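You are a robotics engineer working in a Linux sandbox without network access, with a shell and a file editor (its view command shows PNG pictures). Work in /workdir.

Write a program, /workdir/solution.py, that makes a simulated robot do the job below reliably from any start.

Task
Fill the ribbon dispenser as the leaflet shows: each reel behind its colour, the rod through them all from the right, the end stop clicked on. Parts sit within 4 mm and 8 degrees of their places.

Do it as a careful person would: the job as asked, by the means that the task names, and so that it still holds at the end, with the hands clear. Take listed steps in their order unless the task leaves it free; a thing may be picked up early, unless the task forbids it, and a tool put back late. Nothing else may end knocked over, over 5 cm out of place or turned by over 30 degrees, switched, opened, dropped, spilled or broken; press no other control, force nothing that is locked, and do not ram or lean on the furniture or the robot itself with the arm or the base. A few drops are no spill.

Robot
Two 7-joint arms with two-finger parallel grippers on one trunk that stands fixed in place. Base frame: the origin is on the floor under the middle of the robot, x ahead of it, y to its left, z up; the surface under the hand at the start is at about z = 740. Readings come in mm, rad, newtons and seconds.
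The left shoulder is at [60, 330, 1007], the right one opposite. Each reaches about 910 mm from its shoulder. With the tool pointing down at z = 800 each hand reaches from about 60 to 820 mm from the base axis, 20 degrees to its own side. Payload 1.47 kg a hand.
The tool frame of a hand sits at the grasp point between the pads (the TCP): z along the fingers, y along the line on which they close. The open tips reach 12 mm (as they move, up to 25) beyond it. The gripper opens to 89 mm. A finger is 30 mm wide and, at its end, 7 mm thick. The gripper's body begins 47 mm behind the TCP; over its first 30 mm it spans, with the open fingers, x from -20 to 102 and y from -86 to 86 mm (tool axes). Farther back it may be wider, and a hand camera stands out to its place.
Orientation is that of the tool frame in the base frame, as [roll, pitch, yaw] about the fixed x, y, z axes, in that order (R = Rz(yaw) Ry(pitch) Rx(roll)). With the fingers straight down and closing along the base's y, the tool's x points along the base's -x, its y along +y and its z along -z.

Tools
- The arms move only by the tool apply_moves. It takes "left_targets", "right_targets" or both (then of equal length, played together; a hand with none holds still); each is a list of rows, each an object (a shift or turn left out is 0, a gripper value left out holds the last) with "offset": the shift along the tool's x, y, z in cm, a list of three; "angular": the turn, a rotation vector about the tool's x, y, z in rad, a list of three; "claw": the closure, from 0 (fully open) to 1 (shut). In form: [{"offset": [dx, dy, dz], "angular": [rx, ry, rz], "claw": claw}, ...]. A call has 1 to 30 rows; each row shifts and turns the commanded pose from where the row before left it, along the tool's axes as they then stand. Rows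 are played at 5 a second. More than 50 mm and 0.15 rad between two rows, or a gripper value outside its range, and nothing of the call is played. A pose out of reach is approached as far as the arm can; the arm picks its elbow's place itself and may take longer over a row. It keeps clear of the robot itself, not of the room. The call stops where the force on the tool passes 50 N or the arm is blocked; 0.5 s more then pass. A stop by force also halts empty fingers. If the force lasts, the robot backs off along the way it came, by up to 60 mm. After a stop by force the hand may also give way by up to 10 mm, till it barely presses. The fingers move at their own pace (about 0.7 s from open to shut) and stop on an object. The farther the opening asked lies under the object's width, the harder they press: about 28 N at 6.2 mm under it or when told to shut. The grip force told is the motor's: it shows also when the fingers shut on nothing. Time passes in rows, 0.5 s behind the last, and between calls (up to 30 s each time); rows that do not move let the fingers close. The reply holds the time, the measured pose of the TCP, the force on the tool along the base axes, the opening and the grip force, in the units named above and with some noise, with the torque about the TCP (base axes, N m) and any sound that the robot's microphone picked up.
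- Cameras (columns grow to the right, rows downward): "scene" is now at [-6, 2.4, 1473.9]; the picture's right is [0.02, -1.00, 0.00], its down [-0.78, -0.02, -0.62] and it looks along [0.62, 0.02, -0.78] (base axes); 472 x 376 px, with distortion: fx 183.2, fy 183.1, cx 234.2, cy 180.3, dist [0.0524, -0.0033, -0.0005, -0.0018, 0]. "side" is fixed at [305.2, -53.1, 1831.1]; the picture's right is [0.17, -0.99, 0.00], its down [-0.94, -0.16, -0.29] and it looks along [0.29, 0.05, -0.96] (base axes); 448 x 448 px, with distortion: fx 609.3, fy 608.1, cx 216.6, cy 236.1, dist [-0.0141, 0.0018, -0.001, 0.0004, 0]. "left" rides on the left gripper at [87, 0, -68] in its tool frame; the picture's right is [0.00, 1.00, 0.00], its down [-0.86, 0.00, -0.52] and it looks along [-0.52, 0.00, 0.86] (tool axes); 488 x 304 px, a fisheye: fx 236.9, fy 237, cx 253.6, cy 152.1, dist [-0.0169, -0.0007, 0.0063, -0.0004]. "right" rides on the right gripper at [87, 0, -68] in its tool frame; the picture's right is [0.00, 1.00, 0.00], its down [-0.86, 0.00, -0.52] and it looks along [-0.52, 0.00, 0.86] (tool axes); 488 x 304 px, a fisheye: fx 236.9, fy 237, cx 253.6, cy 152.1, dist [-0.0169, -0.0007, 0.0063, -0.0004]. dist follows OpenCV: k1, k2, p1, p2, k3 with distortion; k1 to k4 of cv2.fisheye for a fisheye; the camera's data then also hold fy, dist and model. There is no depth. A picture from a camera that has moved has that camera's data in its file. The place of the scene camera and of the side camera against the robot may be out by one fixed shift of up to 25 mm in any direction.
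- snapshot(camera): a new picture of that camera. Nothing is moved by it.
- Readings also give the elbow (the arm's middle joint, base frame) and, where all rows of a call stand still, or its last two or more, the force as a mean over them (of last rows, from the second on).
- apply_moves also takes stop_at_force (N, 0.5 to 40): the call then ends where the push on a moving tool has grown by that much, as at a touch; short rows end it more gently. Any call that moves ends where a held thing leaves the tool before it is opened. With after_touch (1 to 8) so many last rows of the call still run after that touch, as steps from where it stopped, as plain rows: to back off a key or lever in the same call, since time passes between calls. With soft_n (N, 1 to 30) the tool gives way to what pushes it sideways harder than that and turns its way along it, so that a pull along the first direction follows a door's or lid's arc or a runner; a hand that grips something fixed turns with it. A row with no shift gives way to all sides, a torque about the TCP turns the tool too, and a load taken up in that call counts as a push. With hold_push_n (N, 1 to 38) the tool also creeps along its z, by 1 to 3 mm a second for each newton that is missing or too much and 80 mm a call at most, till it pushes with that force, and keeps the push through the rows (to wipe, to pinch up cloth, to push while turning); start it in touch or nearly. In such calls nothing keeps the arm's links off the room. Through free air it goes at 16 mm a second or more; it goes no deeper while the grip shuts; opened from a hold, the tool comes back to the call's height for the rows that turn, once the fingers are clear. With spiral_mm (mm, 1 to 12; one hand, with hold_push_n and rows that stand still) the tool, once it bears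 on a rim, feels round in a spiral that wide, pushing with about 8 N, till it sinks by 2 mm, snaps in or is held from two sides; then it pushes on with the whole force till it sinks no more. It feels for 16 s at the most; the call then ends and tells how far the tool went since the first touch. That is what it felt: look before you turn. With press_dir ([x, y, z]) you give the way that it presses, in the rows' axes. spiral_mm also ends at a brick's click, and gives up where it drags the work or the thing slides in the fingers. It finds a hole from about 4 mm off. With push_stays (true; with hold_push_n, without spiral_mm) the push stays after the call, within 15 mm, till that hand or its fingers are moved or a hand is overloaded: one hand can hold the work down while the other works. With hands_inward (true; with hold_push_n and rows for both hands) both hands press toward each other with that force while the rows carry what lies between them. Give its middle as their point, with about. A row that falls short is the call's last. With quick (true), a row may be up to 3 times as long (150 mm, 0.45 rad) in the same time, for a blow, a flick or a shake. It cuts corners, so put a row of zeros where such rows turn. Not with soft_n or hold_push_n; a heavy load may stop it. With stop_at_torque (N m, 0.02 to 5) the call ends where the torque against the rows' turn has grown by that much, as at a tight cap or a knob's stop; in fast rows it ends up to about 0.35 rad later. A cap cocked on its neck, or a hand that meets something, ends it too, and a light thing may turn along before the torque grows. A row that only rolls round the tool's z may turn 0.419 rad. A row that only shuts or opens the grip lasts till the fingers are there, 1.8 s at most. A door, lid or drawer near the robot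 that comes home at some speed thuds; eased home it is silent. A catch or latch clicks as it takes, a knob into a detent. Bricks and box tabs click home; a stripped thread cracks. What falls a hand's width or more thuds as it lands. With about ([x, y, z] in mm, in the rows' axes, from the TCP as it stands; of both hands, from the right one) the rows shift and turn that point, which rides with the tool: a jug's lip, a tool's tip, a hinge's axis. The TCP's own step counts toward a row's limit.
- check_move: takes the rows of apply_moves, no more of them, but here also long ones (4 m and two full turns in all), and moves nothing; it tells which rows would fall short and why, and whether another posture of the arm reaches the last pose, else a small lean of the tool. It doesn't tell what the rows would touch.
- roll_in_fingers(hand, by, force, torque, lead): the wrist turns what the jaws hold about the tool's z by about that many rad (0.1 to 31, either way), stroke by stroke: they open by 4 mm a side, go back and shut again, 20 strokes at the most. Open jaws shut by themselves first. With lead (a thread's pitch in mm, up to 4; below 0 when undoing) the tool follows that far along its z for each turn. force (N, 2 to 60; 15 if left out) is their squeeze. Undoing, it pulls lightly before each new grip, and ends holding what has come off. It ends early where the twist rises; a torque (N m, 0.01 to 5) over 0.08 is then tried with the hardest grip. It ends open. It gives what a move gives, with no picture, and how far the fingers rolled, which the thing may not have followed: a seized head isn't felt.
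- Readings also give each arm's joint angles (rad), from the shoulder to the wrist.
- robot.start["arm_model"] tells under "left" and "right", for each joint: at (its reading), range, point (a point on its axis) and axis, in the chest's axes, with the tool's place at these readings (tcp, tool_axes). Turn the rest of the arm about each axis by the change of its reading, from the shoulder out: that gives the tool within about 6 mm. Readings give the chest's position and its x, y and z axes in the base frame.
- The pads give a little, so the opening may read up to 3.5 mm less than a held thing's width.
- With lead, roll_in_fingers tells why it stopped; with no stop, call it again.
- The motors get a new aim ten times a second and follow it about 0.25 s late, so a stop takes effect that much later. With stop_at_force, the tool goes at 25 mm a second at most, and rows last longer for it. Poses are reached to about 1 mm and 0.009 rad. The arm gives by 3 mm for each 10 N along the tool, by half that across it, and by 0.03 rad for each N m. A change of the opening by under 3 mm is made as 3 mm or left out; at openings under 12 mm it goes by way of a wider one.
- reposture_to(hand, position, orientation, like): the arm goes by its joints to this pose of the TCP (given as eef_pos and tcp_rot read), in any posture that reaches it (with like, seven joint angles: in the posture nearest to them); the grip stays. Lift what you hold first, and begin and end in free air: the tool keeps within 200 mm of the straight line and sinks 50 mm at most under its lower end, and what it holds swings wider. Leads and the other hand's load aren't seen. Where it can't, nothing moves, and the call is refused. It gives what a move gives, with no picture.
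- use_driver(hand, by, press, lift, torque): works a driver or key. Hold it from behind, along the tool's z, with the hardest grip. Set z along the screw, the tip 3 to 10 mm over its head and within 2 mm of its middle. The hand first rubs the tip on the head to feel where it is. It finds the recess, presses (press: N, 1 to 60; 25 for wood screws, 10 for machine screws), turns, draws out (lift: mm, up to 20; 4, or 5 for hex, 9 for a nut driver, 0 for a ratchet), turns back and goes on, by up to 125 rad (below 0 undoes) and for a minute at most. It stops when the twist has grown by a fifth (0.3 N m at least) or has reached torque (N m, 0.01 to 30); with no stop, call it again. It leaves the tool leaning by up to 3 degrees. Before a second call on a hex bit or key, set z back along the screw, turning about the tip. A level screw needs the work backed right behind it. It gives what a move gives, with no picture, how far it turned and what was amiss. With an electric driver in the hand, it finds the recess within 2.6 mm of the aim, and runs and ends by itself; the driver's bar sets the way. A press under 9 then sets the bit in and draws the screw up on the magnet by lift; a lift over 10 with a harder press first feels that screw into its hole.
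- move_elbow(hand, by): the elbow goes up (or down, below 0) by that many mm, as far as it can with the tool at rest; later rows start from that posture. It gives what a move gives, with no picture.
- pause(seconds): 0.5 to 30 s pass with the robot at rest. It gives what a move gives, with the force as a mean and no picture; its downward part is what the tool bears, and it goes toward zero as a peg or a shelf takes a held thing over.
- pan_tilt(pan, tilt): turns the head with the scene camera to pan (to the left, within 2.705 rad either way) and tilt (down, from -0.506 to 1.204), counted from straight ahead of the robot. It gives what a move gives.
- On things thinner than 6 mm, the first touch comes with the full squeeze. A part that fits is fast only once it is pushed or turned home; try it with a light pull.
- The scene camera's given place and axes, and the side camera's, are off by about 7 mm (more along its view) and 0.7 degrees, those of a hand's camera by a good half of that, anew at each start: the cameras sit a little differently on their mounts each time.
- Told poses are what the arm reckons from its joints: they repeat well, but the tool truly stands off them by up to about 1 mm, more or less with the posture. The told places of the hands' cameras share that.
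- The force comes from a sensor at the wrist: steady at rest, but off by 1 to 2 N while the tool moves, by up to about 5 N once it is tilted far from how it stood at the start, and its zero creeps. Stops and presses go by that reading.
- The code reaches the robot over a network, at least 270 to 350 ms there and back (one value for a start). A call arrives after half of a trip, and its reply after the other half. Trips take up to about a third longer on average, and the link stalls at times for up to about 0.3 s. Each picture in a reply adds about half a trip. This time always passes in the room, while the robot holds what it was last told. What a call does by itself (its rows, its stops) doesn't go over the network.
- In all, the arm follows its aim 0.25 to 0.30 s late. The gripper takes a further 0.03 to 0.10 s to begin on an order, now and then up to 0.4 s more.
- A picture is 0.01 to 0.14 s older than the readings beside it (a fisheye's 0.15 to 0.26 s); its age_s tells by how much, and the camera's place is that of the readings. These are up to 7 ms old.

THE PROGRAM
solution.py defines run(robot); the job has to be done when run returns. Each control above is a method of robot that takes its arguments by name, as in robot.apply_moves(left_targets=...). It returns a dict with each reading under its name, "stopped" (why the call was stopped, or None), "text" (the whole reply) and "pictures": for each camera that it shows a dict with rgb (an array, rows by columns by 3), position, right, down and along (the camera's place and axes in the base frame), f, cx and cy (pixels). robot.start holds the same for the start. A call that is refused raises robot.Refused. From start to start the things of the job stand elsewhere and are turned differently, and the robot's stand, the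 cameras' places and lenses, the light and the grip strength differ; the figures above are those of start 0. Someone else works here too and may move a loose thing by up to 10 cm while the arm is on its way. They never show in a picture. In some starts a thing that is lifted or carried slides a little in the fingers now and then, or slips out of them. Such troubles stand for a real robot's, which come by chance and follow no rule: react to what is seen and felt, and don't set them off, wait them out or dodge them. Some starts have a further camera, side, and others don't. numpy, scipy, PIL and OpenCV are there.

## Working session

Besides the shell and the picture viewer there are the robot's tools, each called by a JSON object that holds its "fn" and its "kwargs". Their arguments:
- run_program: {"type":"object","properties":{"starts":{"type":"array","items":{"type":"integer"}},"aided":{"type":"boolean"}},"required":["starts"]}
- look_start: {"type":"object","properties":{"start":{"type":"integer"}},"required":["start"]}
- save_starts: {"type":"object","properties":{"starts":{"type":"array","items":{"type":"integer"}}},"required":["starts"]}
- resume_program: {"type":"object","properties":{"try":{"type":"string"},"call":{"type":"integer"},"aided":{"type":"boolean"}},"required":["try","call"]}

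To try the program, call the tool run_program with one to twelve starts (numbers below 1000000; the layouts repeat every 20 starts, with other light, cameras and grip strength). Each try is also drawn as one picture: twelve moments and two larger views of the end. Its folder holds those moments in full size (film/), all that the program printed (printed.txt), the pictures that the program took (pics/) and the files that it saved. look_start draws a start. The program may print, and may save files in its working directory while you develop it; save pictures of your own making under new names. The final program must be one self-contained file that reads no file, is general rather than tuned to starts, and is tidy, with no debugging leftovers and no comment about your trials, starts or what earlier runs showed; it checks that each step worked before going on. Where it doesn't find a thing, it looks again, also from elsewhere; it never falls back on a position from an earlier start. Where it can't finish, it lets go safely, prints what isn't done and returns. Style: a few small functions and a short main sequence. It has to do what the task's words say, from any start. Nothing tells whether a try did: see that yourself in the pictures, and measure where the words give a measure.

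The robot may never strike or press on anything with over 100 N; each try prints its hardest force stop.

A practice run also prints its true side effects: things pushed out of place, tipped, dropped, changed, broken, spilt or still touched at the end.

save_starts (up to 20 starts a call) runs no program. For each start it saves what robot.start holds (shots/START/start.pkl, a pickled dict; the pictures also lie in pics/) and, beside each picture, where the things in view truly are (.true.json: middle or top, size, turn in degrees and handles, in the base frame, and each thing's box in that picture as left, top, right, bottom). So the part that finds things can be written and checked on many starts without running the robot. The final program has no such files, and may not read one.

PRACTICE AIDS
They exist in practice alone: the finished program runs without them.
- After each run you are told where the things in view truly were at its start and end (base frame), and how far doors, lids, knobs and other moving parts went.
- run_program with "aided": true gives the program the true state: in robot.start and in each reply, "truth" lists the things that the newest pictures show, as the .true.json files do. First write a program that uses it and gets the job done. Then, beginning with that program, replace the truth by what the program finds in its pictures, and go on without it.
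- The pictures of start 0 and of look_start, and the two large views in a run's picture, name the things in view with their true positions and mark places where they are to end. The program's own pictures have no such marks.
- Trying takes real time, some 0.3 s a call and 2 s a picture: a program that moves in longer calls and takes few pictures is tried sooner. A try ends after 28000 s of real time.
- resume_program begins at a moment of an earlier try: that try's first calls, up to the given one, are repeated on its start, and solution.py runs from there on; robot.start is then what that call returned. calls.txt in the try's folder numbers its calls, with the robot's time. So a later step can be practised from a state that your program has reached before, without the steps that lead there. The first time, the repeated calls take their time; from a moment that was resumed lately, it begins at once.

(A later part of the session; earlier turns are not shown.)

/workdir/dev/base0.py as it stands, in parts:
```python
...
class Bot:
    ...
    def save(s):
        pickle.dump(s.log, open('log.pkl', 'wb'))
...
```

{"fn": "run_program", "kwargs": {"starts": [100,101,102,103,104,105,106,107,108,109,110,111]}}

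```text
start 100: the program ran to its end; ended at 559 s after 289 calls; force stops 0; side effects: none; picture: runs/023_start100/film.png
truly, at the start (base frame, mm): ribbon dispenser middle [623.0, 28.0, 780.0], turned -15.0 degrees; pink satin reel middle [655.0, 303.0, 775.0], turned 58.0 degrees; yellow satin reel middle [626.0, 256.0, 775.0], turned 58.0 degrees; red satin reel middle [597.0, 209.0, 775.0], turned 58.0 degrees; purple satin reel middle [651.0, -145.0, 775.0], turned 86.0 degrees; green satin reel middle [647.0, -200.0, 775.0], turned 86.0 degrees; blue satin reel middle [643.0, -255.0, 775.0], turned 86.0 degrees; dispenser rod middle [418.0, -178.0, 768.0], turned -14.0 degrees; end stop middle [464.0, 134.0, 759.0], turned -178.0 degrees; rod rest middle [419.0, -172.0, 755.0], turned -104.0 degrees; cap rest middle [465.0, 134.0, 746.0], turned -87.0 degrees; reel holder middle [647.0, -200.0, 746.0], turned -94.0 degrees; reel holder middle [626.0, 256.0, 746.0], turned -122.0 degrees
truly, at the end (base frame, mm): ribbon dispenser middle [558.0, 4.0, 780.0], turned -90.0 degrees; pink satin reel middle [565.0, 43.0, 798.0], turned -180.0 degrees; yellow satin reel middle [565.0, 17.0, 798.0], turned -180.0 degrees; red satin reel middle [565.0, 68.0, 798.0], turned -180.0 degrees; purple satin reel middle [565.0, -60.0, 798.0], turned 0.0 degrees; green satin reel middle [565.0, -9.0, 798.0], turned 0.0 degrees; blue satin reel middle [565.0, -34.0, 798.0], turned -180.0 degrees; dispenser rod middle [566.0, -2.0, 799.0], turned 0.0 degrees; end stop middle [565.0, 103.0, 799.0], turned -180.0 degrees; reel holder middle [625.0, 257.0, 746.0], turned -122.0 degrees; rod rest middle [419.0, -172.0, 755.0], turned -104.0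 degrees; reel holder middle [649.0, -200.0, 746.0], turned -95.0 degrees; cap rest middle [464.0, 134.0, 746.0], turned -87.0 degrees; tissue paper pack middle [595.0, -560.0, 752.0], turned -93.0 degrees; notions box middle [330.0, -622.0, 800.0], turned 180.0 degrees; paper bag pack middle [595.0, 660.0, 755.0], turned -88.0 degrees
The dispenser is filled.

start 101: the program ran to its end; ended at 569 s after 289 calls; force stops 0; side effects: none; picture: runs/023_start101/film.png
truly, at the start (base frame, mm): ribbon dispenser middle [629.0, -1.0, 780.0], turned -33.0 degrees; pink satin reel middle [672.0, 296.0, 775.0], turned 54.0 degrees; yellow satin reel middle [640.0, 251.0, 775.0], turned 54.0 degrees; red satin reel middle [609.0, 207.0, 775.0], turned 55.0 degrees; purple satin reel middle [597.0, -179.0, 775.0], turned 126.0 degrees; green satin reel middle [629.0, -223.0, 775.0], turned 126.0 degrees; blue satin reel middle [661.0, -268.0, 775.0], turned 126.0 degrees; dispenser rod middle [477.0, -291.0, 768.0], turned -10.0 degrees; end stop middle [425.0, 84.0, 759.0], turned 179.0 degrees; rod rest middle [477.0, -285.0, 755.0], turned -100.0 degrees; cap rest middle [426.0, 84.0, 746.0], turned -90.0 degrees; reel holder middle [629.0, -223.0, 746.0], turned -54.0 degrees
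truly, at the end (base frame, mm): ribbon dispenser middle [605.0, 1.0, 780.0], turned -90.0 degrees; pink satin reel middle [612.0, 40.0, 798.0], turned 0.0 degrees; yellow satin reel middle [612.0, 15.0, 798.0], turned 0.0 degrees; red satin reel middle [612.0, 65.0, 798.0], turned 0.0 degrees; purple satin reel middle [612.0, -63.0, 798.0], turned 0.0 degrees; green satin reel middle [612.0, -12.0, 798.0], turned 0.0 degrees; blue satin reel middle [612.0, -38.0, 798.0], turned 180.0 degrees; dispenser rod middle [612.0, -5.0, 799.0], turned 0.0 degrees; end stop middle [612.0, 100.0, 799.0], turned 180.0 degrees; rod rest middle [478.0, -285.0, 755.0], turned -100.0 degrees; reel holder middle [644.0, 249.0, 746.0], turned -126.0 degrees; reel holder middle [631.0, -222.0, 746.0], turned -55.0 degrees; cap rest middle [427.0, 84.0, 746.0], turned -91.0 degrees; paper bag pack middle [645.0, 610.0, 755.0], turned -88.0 degrees; tissue paper pack middle [645.0, -610.0, 752.0], turned -93.0 degrees; notions box middle [380.0, 672.0, 800.0], turned 0.0 degrees
The dispenser is filled.

start 102: the program ran to its end; ended at 522 s after 269 calls; force stops 0; side effects: none; picture: runs/023_start102/film.png
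truly, at the start (base frame, mm): ribbon dispenser middle [641.0, -78.0, 780.0], turned 175.0 degrees; pink satin reel middle [635.0, 295.0, 775.0], turned 119.0 degrees; yellow satin reel middle [662.0, 247.0, 775.0], turned 119.0 degrees; red satin reel middle [689.0, 199.0, 775.0], turned 119.0 degrees; purple satin reel middle [566.0, -228.0, 775.0], turned 60.0 degrees; green satin reel middle [539.0, -276.0, 775.0], turned 60.0 degrees; blue satin reel middle [512.0, -323.0, 775.0], turned 60.0 degrees; dispenser rod middle [409.0, -218.0, 768.0], turned 4.0 degrees; end stop middle [501.0, 106.0, 759.0], turned -146.0 degrees; rod rest middle [408.0, -213.0, 755.0], turned -86.0 degrees; cap rest middle [502.0, 106.0, 746.0], turned -55.0 degrees; reel holder middle [539.0, -276.0, 746.0], turned -120.0 degrees; reel holder middle [662.0, 247.0, 746.0], turned -61.0 degrees
truly, at the end (base frame, mm): ribbon dispenser middle [520.0, -46.0, 780.0], turned -90.0 degrees; pink satin reel middle [528.0, -7.0, 798.0], turned -180.0 degrees; yellow satin reel middle [528.0, -34.0, 798.0], turned -180.0 degrees; red satin reel middle [528.0, 19.0, 798.0], turned -180.0 degrees; purple satin reel middle [528.0, -111.0, 798.0], turned 0.0 degrees; green satin reel middle [528.0, -59.0, 798.0], turned -180.0 degrees; blue satin reel middle [528.0, -85.0, 798.0], turned -180.0 degrees; dispenser rod middle [528.0, -52.0, 799.0], turned 0.0 degrees; end stop middle [528.0, 53.0, 799.0], turned -180.0 degrees; reel holder middle [539.0, -276.0, 746.0], turned -120.0 degrees; rod rest middle [408.0, -213.0, 755.0], turned -86.0 degrees; reel holder middle [661.0, 246.0, 746.0], turned -60.0 degrees; cap rest middle [500.0, 106.0, 746.0], turned -55.0 degrees; paper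 bag pack middle [645.0, 560.0, 755.0], turned -88.0 degrees; notions box middle [380.0, 622.0, 800.0], turned 0.0 degrees; tissue paper pack middle [645.0, -660.0, 752.0], turned -93.0 degrees
The dispenser is filled.

start 103: the program ran to its end; ended at 536 s after 272 calls; force stops 0; side effects: none; picture: runs/023_start103/film.png
truly, at the start (base frame, mm): ribbon dispenser middle [500.0, 55.0, 780.0], turned -169.0 degrees; pink satin reel middle [602.0, 319.0, 775.0], turned 110.0 degrees; yellow satin reel middle [621.0, 268.0, 775.0], turned 110.0 degrees; red satin reel middle [641.0, 216.0, 775.0], turned 111.0 degrees; purple satin reel middle [630.0, -125.0, 775.0], turned 98.0 degrees; green satin reel middle [638.0, -179.0, 775.0], turned 98.0 degrees; blue satin reel middle [647.0, -234.0, 775.0], turned 98.0 degrees; dispenser rod middle [441.0, -150.0, 768.0], turned 14.0 degrees; end stop middle [475.0, 195.0, 759.0], turned -149.0 degrees; rod rest middle [439.0, -145.0, 755.0], turned -76.0 degrees; cap rest middle [476.0, 195.0, 746.0], turned -58.0 degrees; reel holder middle [638.0, -179.0, 746.0], turned -82.0 degrees; reel holder middle [621.0, 268.0, 746.0], turned -70.0 degrees
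truly, at the end (base frame, mm): ribbon dispenser middle [532.0, 25.0, 780.0], turned -90.0 degrees; pink satin reel middle [540.0, 66.0, 798.0], turned 180.0 degrees; yellow satin reel middle [540.0, 40.0, 798.0], turned 180.0 degrees; red satin reel middle [540.0, 92.0, 798.0], turned 180.0 degrees; purple satin reel middle [539.0, -39.0, 798.0], turned 180.0 degrees; green satin reel middle [540.0, 13.0, 798.0], turned 180.0 degrees; blue satin reel middle [539.0, -13.0, 798.0], turned 180.0 degrees; dispenser rod middle [540.0, 19.0, 799.0], turned -1.0 degrees; end stop middle [541.0, 125.0, 799.0], turned 179.0 degrees; reel holder middle [620.0, 267.0, 746.0], turned -70.0 degrees; cap rest middle [474.0, 194.0, 746.0], turned -58.0 degrees; rod rest middle [439.0, -145.0, 755.0], turned -76.0 degrees; reel holder middle [636.0, -180.0, 746.0], turned -82.0 degrees; paper bag pack middle [645.0, 610.0, 755.0], turned -88.0 degrees; tissue paper pack middle [645.0, -610.0, 752.0], turned -93.0 degrees; notions box middle [380.0, 672.0, 800.0], turned 0.0 degrees
The dispenser is filled.

start 104: the program ran to its end; ended at 522 s after 273 calls; force stops 0; side effects: none; picture: runs/023_start104/film.png
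truly, at the start (base frame, mm): ribbon dispenser middle [579.0, 29.0, 780.0], turned 92.0 degrees; pink satin reel middle [719.0, 332.0, 775.0], turned 93.0 degrees; yellow satin reel middle [723.0, 277.0, 775.0], turned 93.0 degrees; red satin reel middle [726.0, 222.0, 775.0], turned 93.0 degrees; purple satin reel middle [661.0, -261.0, 775.0], turned 69.0 degrees; green satin reel middle [641.0, -312.0, 775.0], turned 69.0 degrees; blue satin reel middle [622.0, -363.0, 775.0], turned 69.0 degrees; dispenser rod middle [449.0, -142.0, 768.0], turned -18.0 degrees; end stop middle [518.0, 218.0, 759.0], turned -179.0 degrees; notions box middle [380.0, 672.0, 800.0], turned 0.0 degrees; paper bag pack middle [645.0, 610.0, 755.0], turned -88.0 degrees; rod rest middle [450.0, -137.0, 755.0], turned -108.0 degrees; reel holder middle [641.0, -312.0, 746.0], turned -111.0 degrees
truly, at the end (base frame, mm): ribbon dispenser middle [593.0, 17.0, 780.0], turned -90.0 degrees; pink satin reel middle [601.0, 57.0, 798.0], turned 180.0 degrees; yellow satin reel middle [601.0, 30.0, 798.0], turned 180.0 degrees; red satin reel middle [601.0, 83.0, 798.0], turned 180.0 degrees; purple satin reel middle [601.0, -48.0, 798.0], turned 0.0 degrees; green satin reel middle [601.0, 5.0, 798.0], turned 0.0 degrees; blue satin reel middle [601.0, -22.0, 798.0], turned 0.0 degrees; dispenser rod middle [601.0, 11.0, 799.0], turned 0.0 degrees; end stop middle [602.0, 116.0, 799.0], turned 180.0 degrees; cap rest middle [519.0, 218.0, 746.0], turned -89.0 degrees; reel holder middle [641.0, -312.0, 746.0], turned -111.0 degrees; rod rest middle [450.0, -137.0, 755.0], turned -108.0 degrees; reel holder middle [723.0, 277.0, 746.0], turned -86.0 degrees; paper bag pack middle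 [645.0, 610.0, 755.0], turned -88.0 degrees; tissue paper pack middle [645.0, -610.0, 752.0], turned -93.0 degrees; notions box middle [380.0, -672.0, 800.0], turned 180.0 degrees
The dispenser is filled.

start 105: the program ran to its end; ended at 514 s after 270 calls; force stops 0; side effects: none; picture: runs/023_start105/film.png
truly, at the start (base frame, mm): ribbon dispenser middle [605.0, 75.0, 780.0], turned -38.0 degrees; pink satin reel middle [641.0, 348.0, 775.0], turned 82.0 degrees; yellow satin reel middle [633.0, 294.0, 775.0], turned 82.0 degrees; red satin reel middle [626.0, 240.0, 775.0], turned 82.0 degrees; purple satin reel middle [607.0, -80.0, 775.0], turned 82.0 degrees; green satin reel middle [600.0, -135.0, 775.0], turned 82.0 degrees; blue satin reel middle [593.0, -189.0, 775.0], turned 83.0 degrees; dispenser rod middle [392.0, -156.0, 768.0], turned 26.0 degrees; end stop middle [427.0, 265.0, 759.0], turned 149.0 degrees; rod rest middle [389.0, -151.0, 755.0], turned -64.0 degrees; cap rest middle [427.0, 264.0, 746.0], turned -120.0 degrees; reel holder middle [600.0, -135.0, 746.0], turned -98.0 degrees; reel holder middle [633.0, 294.0, 746.0], turned -98.0 degrees
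truly, at the end (base frame, mm): ribbon dispenser middle [496.0, 35.0, 780.0], turned -90.0 degrees; pink satin reel middle [504.0, 73.0, 798.0], turned -180.0 degrees; yellow satin reel middle [504.0, 48.0, 798.0], turned -180.0 degrees; red satin reel middle [504.0, 99.0, 798.0], turned 0.0 degrees; purple satin reel middle [504.0, -30.0, 798.0], turned -180.0 degrees; green satin reel middle [504.0, 23.0, 798.0], turned -180.0 degrees; blue satin reel middle [504.0, -4.0, 798.0], turned -180.0 degrees; dispenser rod middle [504.0, 29.0, 799.0], turned 0.0 degrees; end stop middle [503.0, 134.0, 799.0], turned -180.0 degrees; cap rest middle [427.0, 264.0, 746.0], turned -120.0 degrees; reel holder middle [633.0, 294.0, 746.0], turned -98.0 degrees; rod rest middle [389.0, -151.0, 755.0], turned -64.0 degrees; reel holder middle [599.0, -135.0, 746.0], turned -98.0 degrees; tissue paper pack middle [595.0, -560.0, 752.0], turned -93.0 degrees; notions box middle [330.0, -622.0, 800.0], turned 180.0 degrees; paper bag pack middle [595.0, 660.0, 755.0], turned -88.0 degrees
The dispenser is filled.

start 106: the program ran to its end; ended at 515 s after 267 calls; force stops 0; side effects: none; picture: runs/023_start106/film.png
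truly, at the start (base frame, mm): ribbon dispenser middle [484.0, -43.0, 780.0], turned 66.0 degrees; pink satin reel middle [566.0, 235.0, 775.0], turned 87.0 degrees; yellow satin reel middle [563.0, 181.0, 775.0], turned 87.0 degrees; red satin reel middle [561.0, 126.0, 775.0], turned 87.0 degrees; purple satin reel middle [531.0, -316.0, 775.0], turned 90.0 degrees; green satin reel middle [531.0, -371.0, 775.0], turned 90.0 degrees; blue satin reel middle [530.0, -426.0, 775.0], turned 90.0 degrees; dispenser rod middle [425.0, -339.0, 768.0], turned 6.0 degrees; end stop middle [461.0, 156.0, 759.0], turned -146.0 degrees; rod rest middle [423.0, -333.0, 755.0], turned -84.0 degrees; reel holder middle [531.0, -371.0, 746.0], turned -90.0 degrees; cap rest middle [462.0, 156.0, 746.0], turned -55.0 degrees; reel holder middle [563.0, 181.0, 746.0], turned -93.0 degrees; leaflet middle [800.0, -105.0, 873.0], turned -99.0 degrees; tissue paper pack middle [595.0, -660.0, 752.0], turned -93.0 degrees
truly, at the end (base frame, mm): ribbon dispenser middle [485.0, -31.0, 780.0], turned -90.0 degrees; pink satin reel middle [492.0, 7.0, 798.0], turned 0.0 degrees; yellow satin reel middle [492.0, -19.0, 798.0], turned -180.0 degrees; red satin reel middle [492.0, 33.0, 798.0], turned 0.0 degrees; purple satin reel middle [493.0, -96.0, 798.0], turned -180.0 degrees; green satin reel middle [492.0, -43.0, 798.0], turned 0.0 degrees; blue satin reel middle [493.0, -70.0, 798.0], turned -180.0 degrees; dispenser rod middle [492.0, -37.0, 799.0], turned 0.0 degrees; end stop middle [491.0, 68.0, 799.0], turned -180.0 degrees; reel holder middle [531.0, -371.0, 746.0], turned -91.0 degrees; rod rest middle [423.0, -333.0, 755.0], turned -84.0 degrees; reel holder middle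 [563.0, 181.0, 746.0], turned -93.0 degrees; cap rest middle [462.0, 156.0, 746.0], turned -55.0 degrees; paper bag pack middle [595.0, 560.0, 755.0], turned -88.0 degrees; notions box middle [330.0, 622.0, 800.0], turned 0.0 degrees; tissue paper pack middle [595.0, -660.0, 752.0], turned -93.0 degrees
The dispenser is filled.

start 107: the program ran to its end; ended at 535 s after 275 calls; force stops 0; side effects: none; picture: runs/023_start107/film.png
truly, at the start (base frame, mm): ribbon dispenser middle [633.0, -4.0, 780.0], turned -103.0 degrees; pink satin reel middle [696.0, 341.0, 775.0], turned 108.0 degrees; yellow satin reel middle [713.0, 289.0, 775.0], turned 109.0 degrees; red satin reel middle [731.0, 237.0, 775.0], turned 109.0 degrees; purple satin reel middle [708.0, -182.0, 775.0], turned 102.0 degrees; green satin reel middle [719.0, -236.0, 775.0], turned 102.0 degrees; blue satin reel middle [731.0, -290.0, 775.0], turned 102.0 degrees; dispenser rod middle [589.0, -310.0, 768.0], turned 7.0 degrees; end stop middle [513.0, 138.0, 759.0], turned 161.0 degrees; notions box middle [430.0, 672.0, 800.0], turned 0.0 degrees; rod rest middle [587.0, -304.0, 755.0], turned -83.0 degrees; reel holder middle [719.0, -236.0, 746.0], turned -78.0 degrees
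truly, at the end (base frame, mm): ribbon dispenser middle [520.0, -2.0, 780.0], turned -90.0 degrees; pink satin reel middle [528.0, 36.0, 798.0], turned 180.0 degrees; yellow satin reel middle [528.0, 10.0, 798.0], turned 180.0 degrees; red satin reel middle [527.0, 62.0, 798.0], turned 180.0 degrees; purple satin reel middle [527.0, -66.0, 798.0], turned 180.0 degrees; green satin reel middle [528.0, -15.0, 798.0], turned 178.0 degrees; blue satin reel middle [527.0, -40.0, 798.0], turned 180.0 degrees; dispenser rod middle [528.0, -8.0, 799.0], turned 0.0 degrees; end stop middle [528.0, 97.0, 799.0], turned 180.0 degrees; rod rest middle [587.0, -304.0, 755.0], turned -83.0 degrees; cap rest middle [513.0, 139.0, 746.0], turned -108.0 degrees; reel holder middle [711.0, 288.0, 746.0], turned -71.0 degrees; reel holder middle [719.0, -236.0, 746.0], turned -77.0 degrees; notions box middle [430.0, -672.0, 800.0], turned 180.0 degrees; notions box middle [430.0, 672.0, 800.0], turned 0.0 degrees; paper bag pack middle [695.0, 610.0, 755.0], turned -88.0 degrees
The dispenser is filled.

start 108: the program ran to its end; ended at 526 s after 275 calls; force stops 0; side effects: none; picture: runs/023_start108/film.png
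truly, at the start (base frame, mm): ribbon dispenser middle [522.0, 72.0, 780.0], turned -112.0 degrees; pink satin reel middle [549.0, 335.0, 775.0], turned 102.0 degrees; yellow satin reel middle [561.0, 281.0, 775.0], turned 102.0 degrees; red satin reel middle [572.0, 228.0, 775.0], turned 102.0 degrees; purple satin reel middle [674.0, -203.0, 775.0], turned 54.0 degrees; green satin reel middle [642.0, -247.0, 775.0], turned 54.0 degrees; blue satin reel middle [610.0, -292.0, 775.0], turned 54.0 degrees; dispenser rod middle [473.0, -162.0, 768.0], turned 20.0 degrees; end stop middle [357.0, 133.0, 759.0], turned -178.0 degrees; rod rest middle [470.0, -157.0, 755.0], turned -70.0 degrees; cap rest middle [357.0, 133.0, 746.0], turned -87.0 degrees; reel holder middle [642.0, -247.0, 746.0], turned -126.0 degrees; reel holder middle [561.0, 281.0, 746.0], turned -78.0 degrees; leaflet middle [738.0, 185.0, 873.0], turned -88.0 degrees
truly, at the end (base frame, mm): ribbon dispenser middle [522.0, 72.0, 780.0], turned -112.0 degrees; pink satin reel middle [545.0, 107.0, 798.0], turned 158.0 degrees; yellow satin reel middle [534.0, 80.0, 798.0], turned 158.0 degrees; red satin reel middle [554.0, 131.0, 798.0], turned -22.0 degrees; purple satin reel middle [506.0, 10.0, 798.0], turned 158.0 degrees; green satin reel middle [525.0, 57.0, 798.0], turned 159.0 degrees; blue satin reel middle [516.0, 34.0, 798.0], turned 158.0 degrees; dispenser rod middle [527.0, 64.0, 799.0], turned -22.0 degrees; end stop middle [566.0, 162.0, 799.0], turned 158.0 degrees; reel holder middle [560.0, 281.0, 746.0], turned -78.0 degrees; reel holder middle [640.0, -246.0, 746.0], turned -126.0 degrees; rod rest middle [470.0, -157.0, 755.0], turned -70.0 degrees; leaflet middle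 [738.0, 185.0, 873.0], turned -88.0 degrees; tissue paper pack middle [595.0, -560.0, 752.0], turned -93.0 degrees; cap rest middle [356.0, 133.0, 746.0], turned -87.0 degrees; notions box middle [330.0, -622.0, 800.0], turned 180.0 degrees
The dispenser is filled.

start 109: the program ran to its end; ended at 518 s after 274 calls; force stops 0; side effects: none; picture: runs/023_start109/film.png
truly, at the start (base frame, mm): ribbon dispenser middle [525.0, 52.0, 780.0], turned -179.0 degrees; pink satin reel middle [607.0, 302.0, 775.0], turned 116.0 degrees; yellow satin reel middle [631.0, 252.0, 775.0], turned 116.0 degrees; red satin reel middle [655.0, 203.0, 775.0], turned 116.0 degrees; purple satin reel middle [698.0, -236.0, 775.0], turned 123.0 degrees; green satin reel middle [728.0, -282.0, 775.0], turned 123.0 degrees; blue satin reel middle [758.0, -328.0, 775.0], turned 123.0 degrees; dispenser rod middle [522.0, -225.0, 768.0], turned 27.0 degrees; end stop middle [407.0, 183.0, 759.0], turned 161.0 degrees; notions box middle [380.0, -672.0, 800.0], turned 180.0 degrees; cap rest middle [407.0, 183.0, 746.0], turned -108.0 degrees; reel holder middle [631.0, 252.0, 746.0], turned -64.0 degrees; tissue paper pack middle [645.0, -610.0, 752.0], turned -93.0 degrees
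truly, at the end (base frame, mm): ribbon dispenser middle [509.0, 30.0, 780.0], turned -90.0 degrees; pink satin reel middle [517.0, 69.0, 798.0], turned -180.0 degrees; yellow satin reel middle [517.0, 42.0, 798.0], turned 0.0 degrees; red satin reel middle [517.0, 94.0, 798.0], turned 0.0 degrees; purple satin reel middle [517.0, -35.0, 798.0], turned -180.0 degrees; green satin reel middle [517.0, 17.0, 798.0], turned -180.0 degrees; blue satin reel middle [517.0, -8.0, 798.0], turned -180.0 degrees; dispenser rod middle [517.0, 24.0, 799.0], turned 0.0 degrees; end stop middle [517.0, 129.0, 799.0], turned -180.0 degrees; rod rest middle [519.0, -220.0, 755.0], turned -63.0 degrees; reel holder middle [632.0, 253.0, 746.0], turned -64.0 degrees; cap rest middle [406.0, 184.0, 746.0], turned -108.0 degrees; reel holder middle [729.0, -281.0, 746.0], turned -57.0 degrees; paper bag pack middle [645.0, 610.0, 755.0], turned -88.0 degrees; tissue paper pack middle [645.0, -610.0, 752.0], turned -93.0 degrees; notions box middle [380.0, 672.0, 800.0], turned 0.0 degrees
The dispenser is filled.

start 110: the program ran to its end; ended at 540 s after 273 calls; force stops 0; side effects: none; picture: runs/023_start110/film.png
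truly, at the start (base frame, mm): ribbon dispenser middle [660.0, -18.0, 780.0], turned -144.0 degrees; pink satin reel middle [689.0, 296.0, 775.0], turned 112.0 degrees; yellow satin reel middle [710.0, 245.0, 775.0], turned 112.0 degrees; red satin reel middle [731.0, 194.0, 775.0], turned 113.0 degrees; purple satin reel middle [581.0, -194.0, 775.0], turned 91.0 degrees; green satin reel middle [582.0, -249.0, 775.0], turned 91.0 degrees; blue satin reel middle [582.0, -304.0, 775.0], turned 91.0 degrees; dispenser rod middle [466.0, -264.0, 768.0], turned -11.0 degrees; end stop middle [465.0, 177.0, 759.0], turned -163.0 degrees; notions box middle [380.0, 672.0, 800.0], turned 0.0 degrees; paper bag pack middle [645.0, 610.0, 755.0], turned -88.0 degrees; rod rest middle [467.0, -258.0, 755.0], turned -101.0 degrees; reel holder middle [582.0, -249.0, 746.0], turned -89.0 degrees
truly, at the end (base frame, mm): ribbon dispenser middle [520.0, -3.0, 780.0], turned -90.0 degrees; pink satin reel middle [528.0, 37.0, 798.0], turned 180.0 degrees; yellow satin reel middle [528.0, 9.0, 798.0], turned 180.0 degrees; red satin reel middle [528.0, 63.0, 798.0], turned 180.0 degrees; purple satin reel middle [527.0, -68.0, 798.0], turned -177.0 degrees; green satin reel middle [528.0, -16.0, 798.0], turned 180.0 degrees; blue satin reel middle [527.0, -42.0, 798.0], turned 0.0 degrees; dispenser rod middle [528.0, -9.0, 799.0], turned 0.0 degrees; end stop middle [528.0, 96.0, 799.0], turned 180.0 degrees; rod rest middle [467.0, -258.0, 755.0], turned -101.0 degrees; reel holder middle [581.0, -249.0, 746.0], turned -89.0 degrees; cap rest middle [465.0, 177.0, 746.0], turned -72.0 degrees; reel holder middle [709.0, 244.0, 746.0], turned -67.0 degrees; paper bag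 pack middle [645.0, 610.0, 755.0], turned -88.0 degrees; tissue paper pack middle [645.0, -610.0, 752.0], turned -93.0 degrees; notions box middle [380.0, 672.0, 800.0], turned 0.0 degrees
The dispenser is filled.

start 111: the program ran to its end; ended at 531 s after 272 calls; force stops 0; side effects: none; picture: runs/023_start111/film.png
truly, at the start (base frame, mm): ribbon dispenser middle [542.0, 79.0, 780.0], turned -1.0 degrees; pink satin reel middle [671.0, 363.0, 775.0], turned 61.0 degrees; yellow satin reel middle [645.0, 315.0, 775.0], turned 61.0 degrees; red satin reel middle [618.0, 267.0, 775.0], turned 61.0 degrees; purple satin reel middle [534.0, -30.0, 775.0], turned 75.0 degrees; green satin reel middle [520.0, -83.0, 775.0], turned 75.0 degrees; blue satin reel middle [506.0, -137.0, 775.0], turned 75.0 degrees; dispenser rod middle [389.0, -134.0, 768.0], turned -8.0 degrees; end stop middle [382.0, 229.0, 759.0], turned 160.0 degrees; cap rest middle [382.0, 229.0, 746.0], turned -109.0 degrees; reel holder middle [645.0, 315.0, 746.0], turned -119.0 degrees; rod rest middle [389.0, -128.0, 755.0], turned -98.0 degrees; reel holder middle [520.0, -83.0, 746.0], turned -105.0 degrees; leaflet middle [867.0, 171.0, 873.0], turned -100.0 degrees
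truly, at the end (base frame, mm): ribbon dispenser middle [532.0, 125.0, 780.0], turned -89.0 degrees; pink satin reel middle [539.0, 166.0, 798.0], turned 1.0 degrees; yellow satin reel middle [540.0, 140.0, 798.0], turned 1.0 degrees; red satin reel middle [539.0, 192.0, 798.0], turned 1.0 degrees; purple satin reel middle [541.0, 60.0, 798.0], turned 1.0 degrees; green satin reel middle [540.0, 114.0, 798.0], turned 1.0 degrees; blue satin reel middle [540.0, 87.0, 798.0], turned 1.0 degrees; dispenser rod middle [541.0, 120.0, 799.0], turned 1.0 degrees; end stop middle [539.0, 225.0, 799.0], turned -179.0 degrees; reel holder middle [647.0, 314.0, 746.0], turned -119.0 degrees; cap rest middle [382.0, 229.0, 746.0], turned -109.0 degrees; tissue paper pack middle [595.0, -510.0, 752.0], turned -93.0 degrees; rod rest middle [389.0, -128.0, 755.0], turned -98.0 degrees; notions box middle [330.0, -572.0, 800.0], turned 180.0 degrees; reel holder middle [522.0, -84.0, 746.0], turned -105.0 degrees; leaflet middle [867.0, 171.0, 873.0], turned -100.0 degrees
The dispenser is filled.
```

```bash
cd /workdir; cp solution.py dev/sol_023_final.py; cat > dev/meas.py <<'EOF'
import numpy as np,sys
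# start: dispenser x y yaw; pink yellow red purple green blue rod stop (x y)
want=np.array([[-39,8],[-13,8],[-65,8],[65,8],[13,8],[39,8],[4.5,8],[-99.5,8]])
for l in sys.stdin:
    a=list(map(float,l.split())); c=np.array(a[1:3]); t=np.radians(a[3]); R=np.array([[np.cos(t),-np.sin(t)],[np.sin(t),np.cos(t)]])
    p=(np.array(a[4:]).reshape(-1,2)-c)@R; d=np.linalg.norm(p-want,axis=1)
    print(int(a[0]),'worst reel %.1f rod %.1f stop %.1f; stop-to-rod %.1f'%(d[:6].max(),d[6],d[7],p[6,0]-p[7,0]))
EOF
python3 dev/meas.py <<'EOF'
100 558 4 -90 565 43 565 17 565 68 565 -60 565 -9 565 -34 566 -2 565 103
101 605 1 -90 612 40 612 15 612 65 612 -63 612 -12 612 -38 612 -5 612 100
102 520 -46 -90 528 -7 528 -34 528 19 528 -111 528 -59 528 -85 528 -52 528 53
103 532 25 -90 540 66 540 40 540 92 539 -39 540 13 539 -13 540 19 541 125
104 593 17 -90 601 57 601 30 601 83 601 -48 601 5 601 -22 601 11 602 116
105 496 35 -90 504 73 504 48 504 99 504 -30 504 23 504 -4 504 29 503 134
106 485 -31 -90 492 7 492 -19 492 33 493 -96 492 -43 493 -70 492 -37 491 68
107 520 -2 -90 528 36 528 10 527 62 527 -66 528 -15 527 -40 528 -8 528 97
108 522 72 -112 545 107 534 80 554 131 506 10 525 57 516 34 527 64 566 162
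109 509 30 -90 517 69 517 42 517 94 517 -35 517 17 517 -8 517 24 517 129
110 520 -3 -90 528 37 528 9 528 63 527 -68 528 -16 527 -42 528 -9 528 96
111 532 125 -89 539 166 540 140 539 192 541 60 540 114 540 87 541 120 539 225
EOF
python3 - <<'EOF'
import glob
from PIL import Image, ImageDraw
S=Image.new('RGB',(4*330,3*250))
for i,s in enumerate(range(100,112)):
    f=sorted(glob.glob(f'/workdir/runs/023_start{s}/pics/*_left.png'))[-1]
    im=Image.open(f).crop((144,10,364,177+10)).resize((330,250),Image.LANCZOS) if 0 else Image.open(f).crop((110,0,400,220)).resize((330,250),Image.LANCZOS)
    ImageDraw.Draw(im).text((4,4),f'{s} '+f.split('/')[-1],fill='yellow'); S.paste(im,(i%4*330,i//4*250))
S.save('/workdir/v/a.png')
EOF
```

```text
100 worst reel 1.4 rod 1.5 stop 1.1; stop-to-rod 105.0
101 worst reel 1.4 rod 1.8 stop 1.1; stop-to-rod 105.0
102 worst reel 1.0 rod 1.5 stop 0.5; stop-to-rod 105.0
103 worst reel 2.0 rod 1.5 stop 1.1; stop-to-rod 106.0
104 worst reel 1.0 rod 1.5 stop 1.1; stop-to-rod 105.0
105 worst reel 1.0 rod 1.5 stop 1.1; stop-to-rod 105.0
106 worst reel 1.4 rod 1.8 stop 2.1; stop-to-rod 105.0
107 worst reel 1.4 rod 1.5 stop 0.5; stop-to-rod 105.0
108 worst reel 2.1 rod 1.1 stop 1.0; stop-to-rod 105.5
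109 worst reel 1.0 rod 1.5 stop 0.5; stop-to-rod 105.0
110 worst reel 1.0 rod 1.5 stop 0.5; stop-to-rod 105.0
111 worst reel 1.9 rod 1.1 stop 0.8; stop-to-rod 105.0
```

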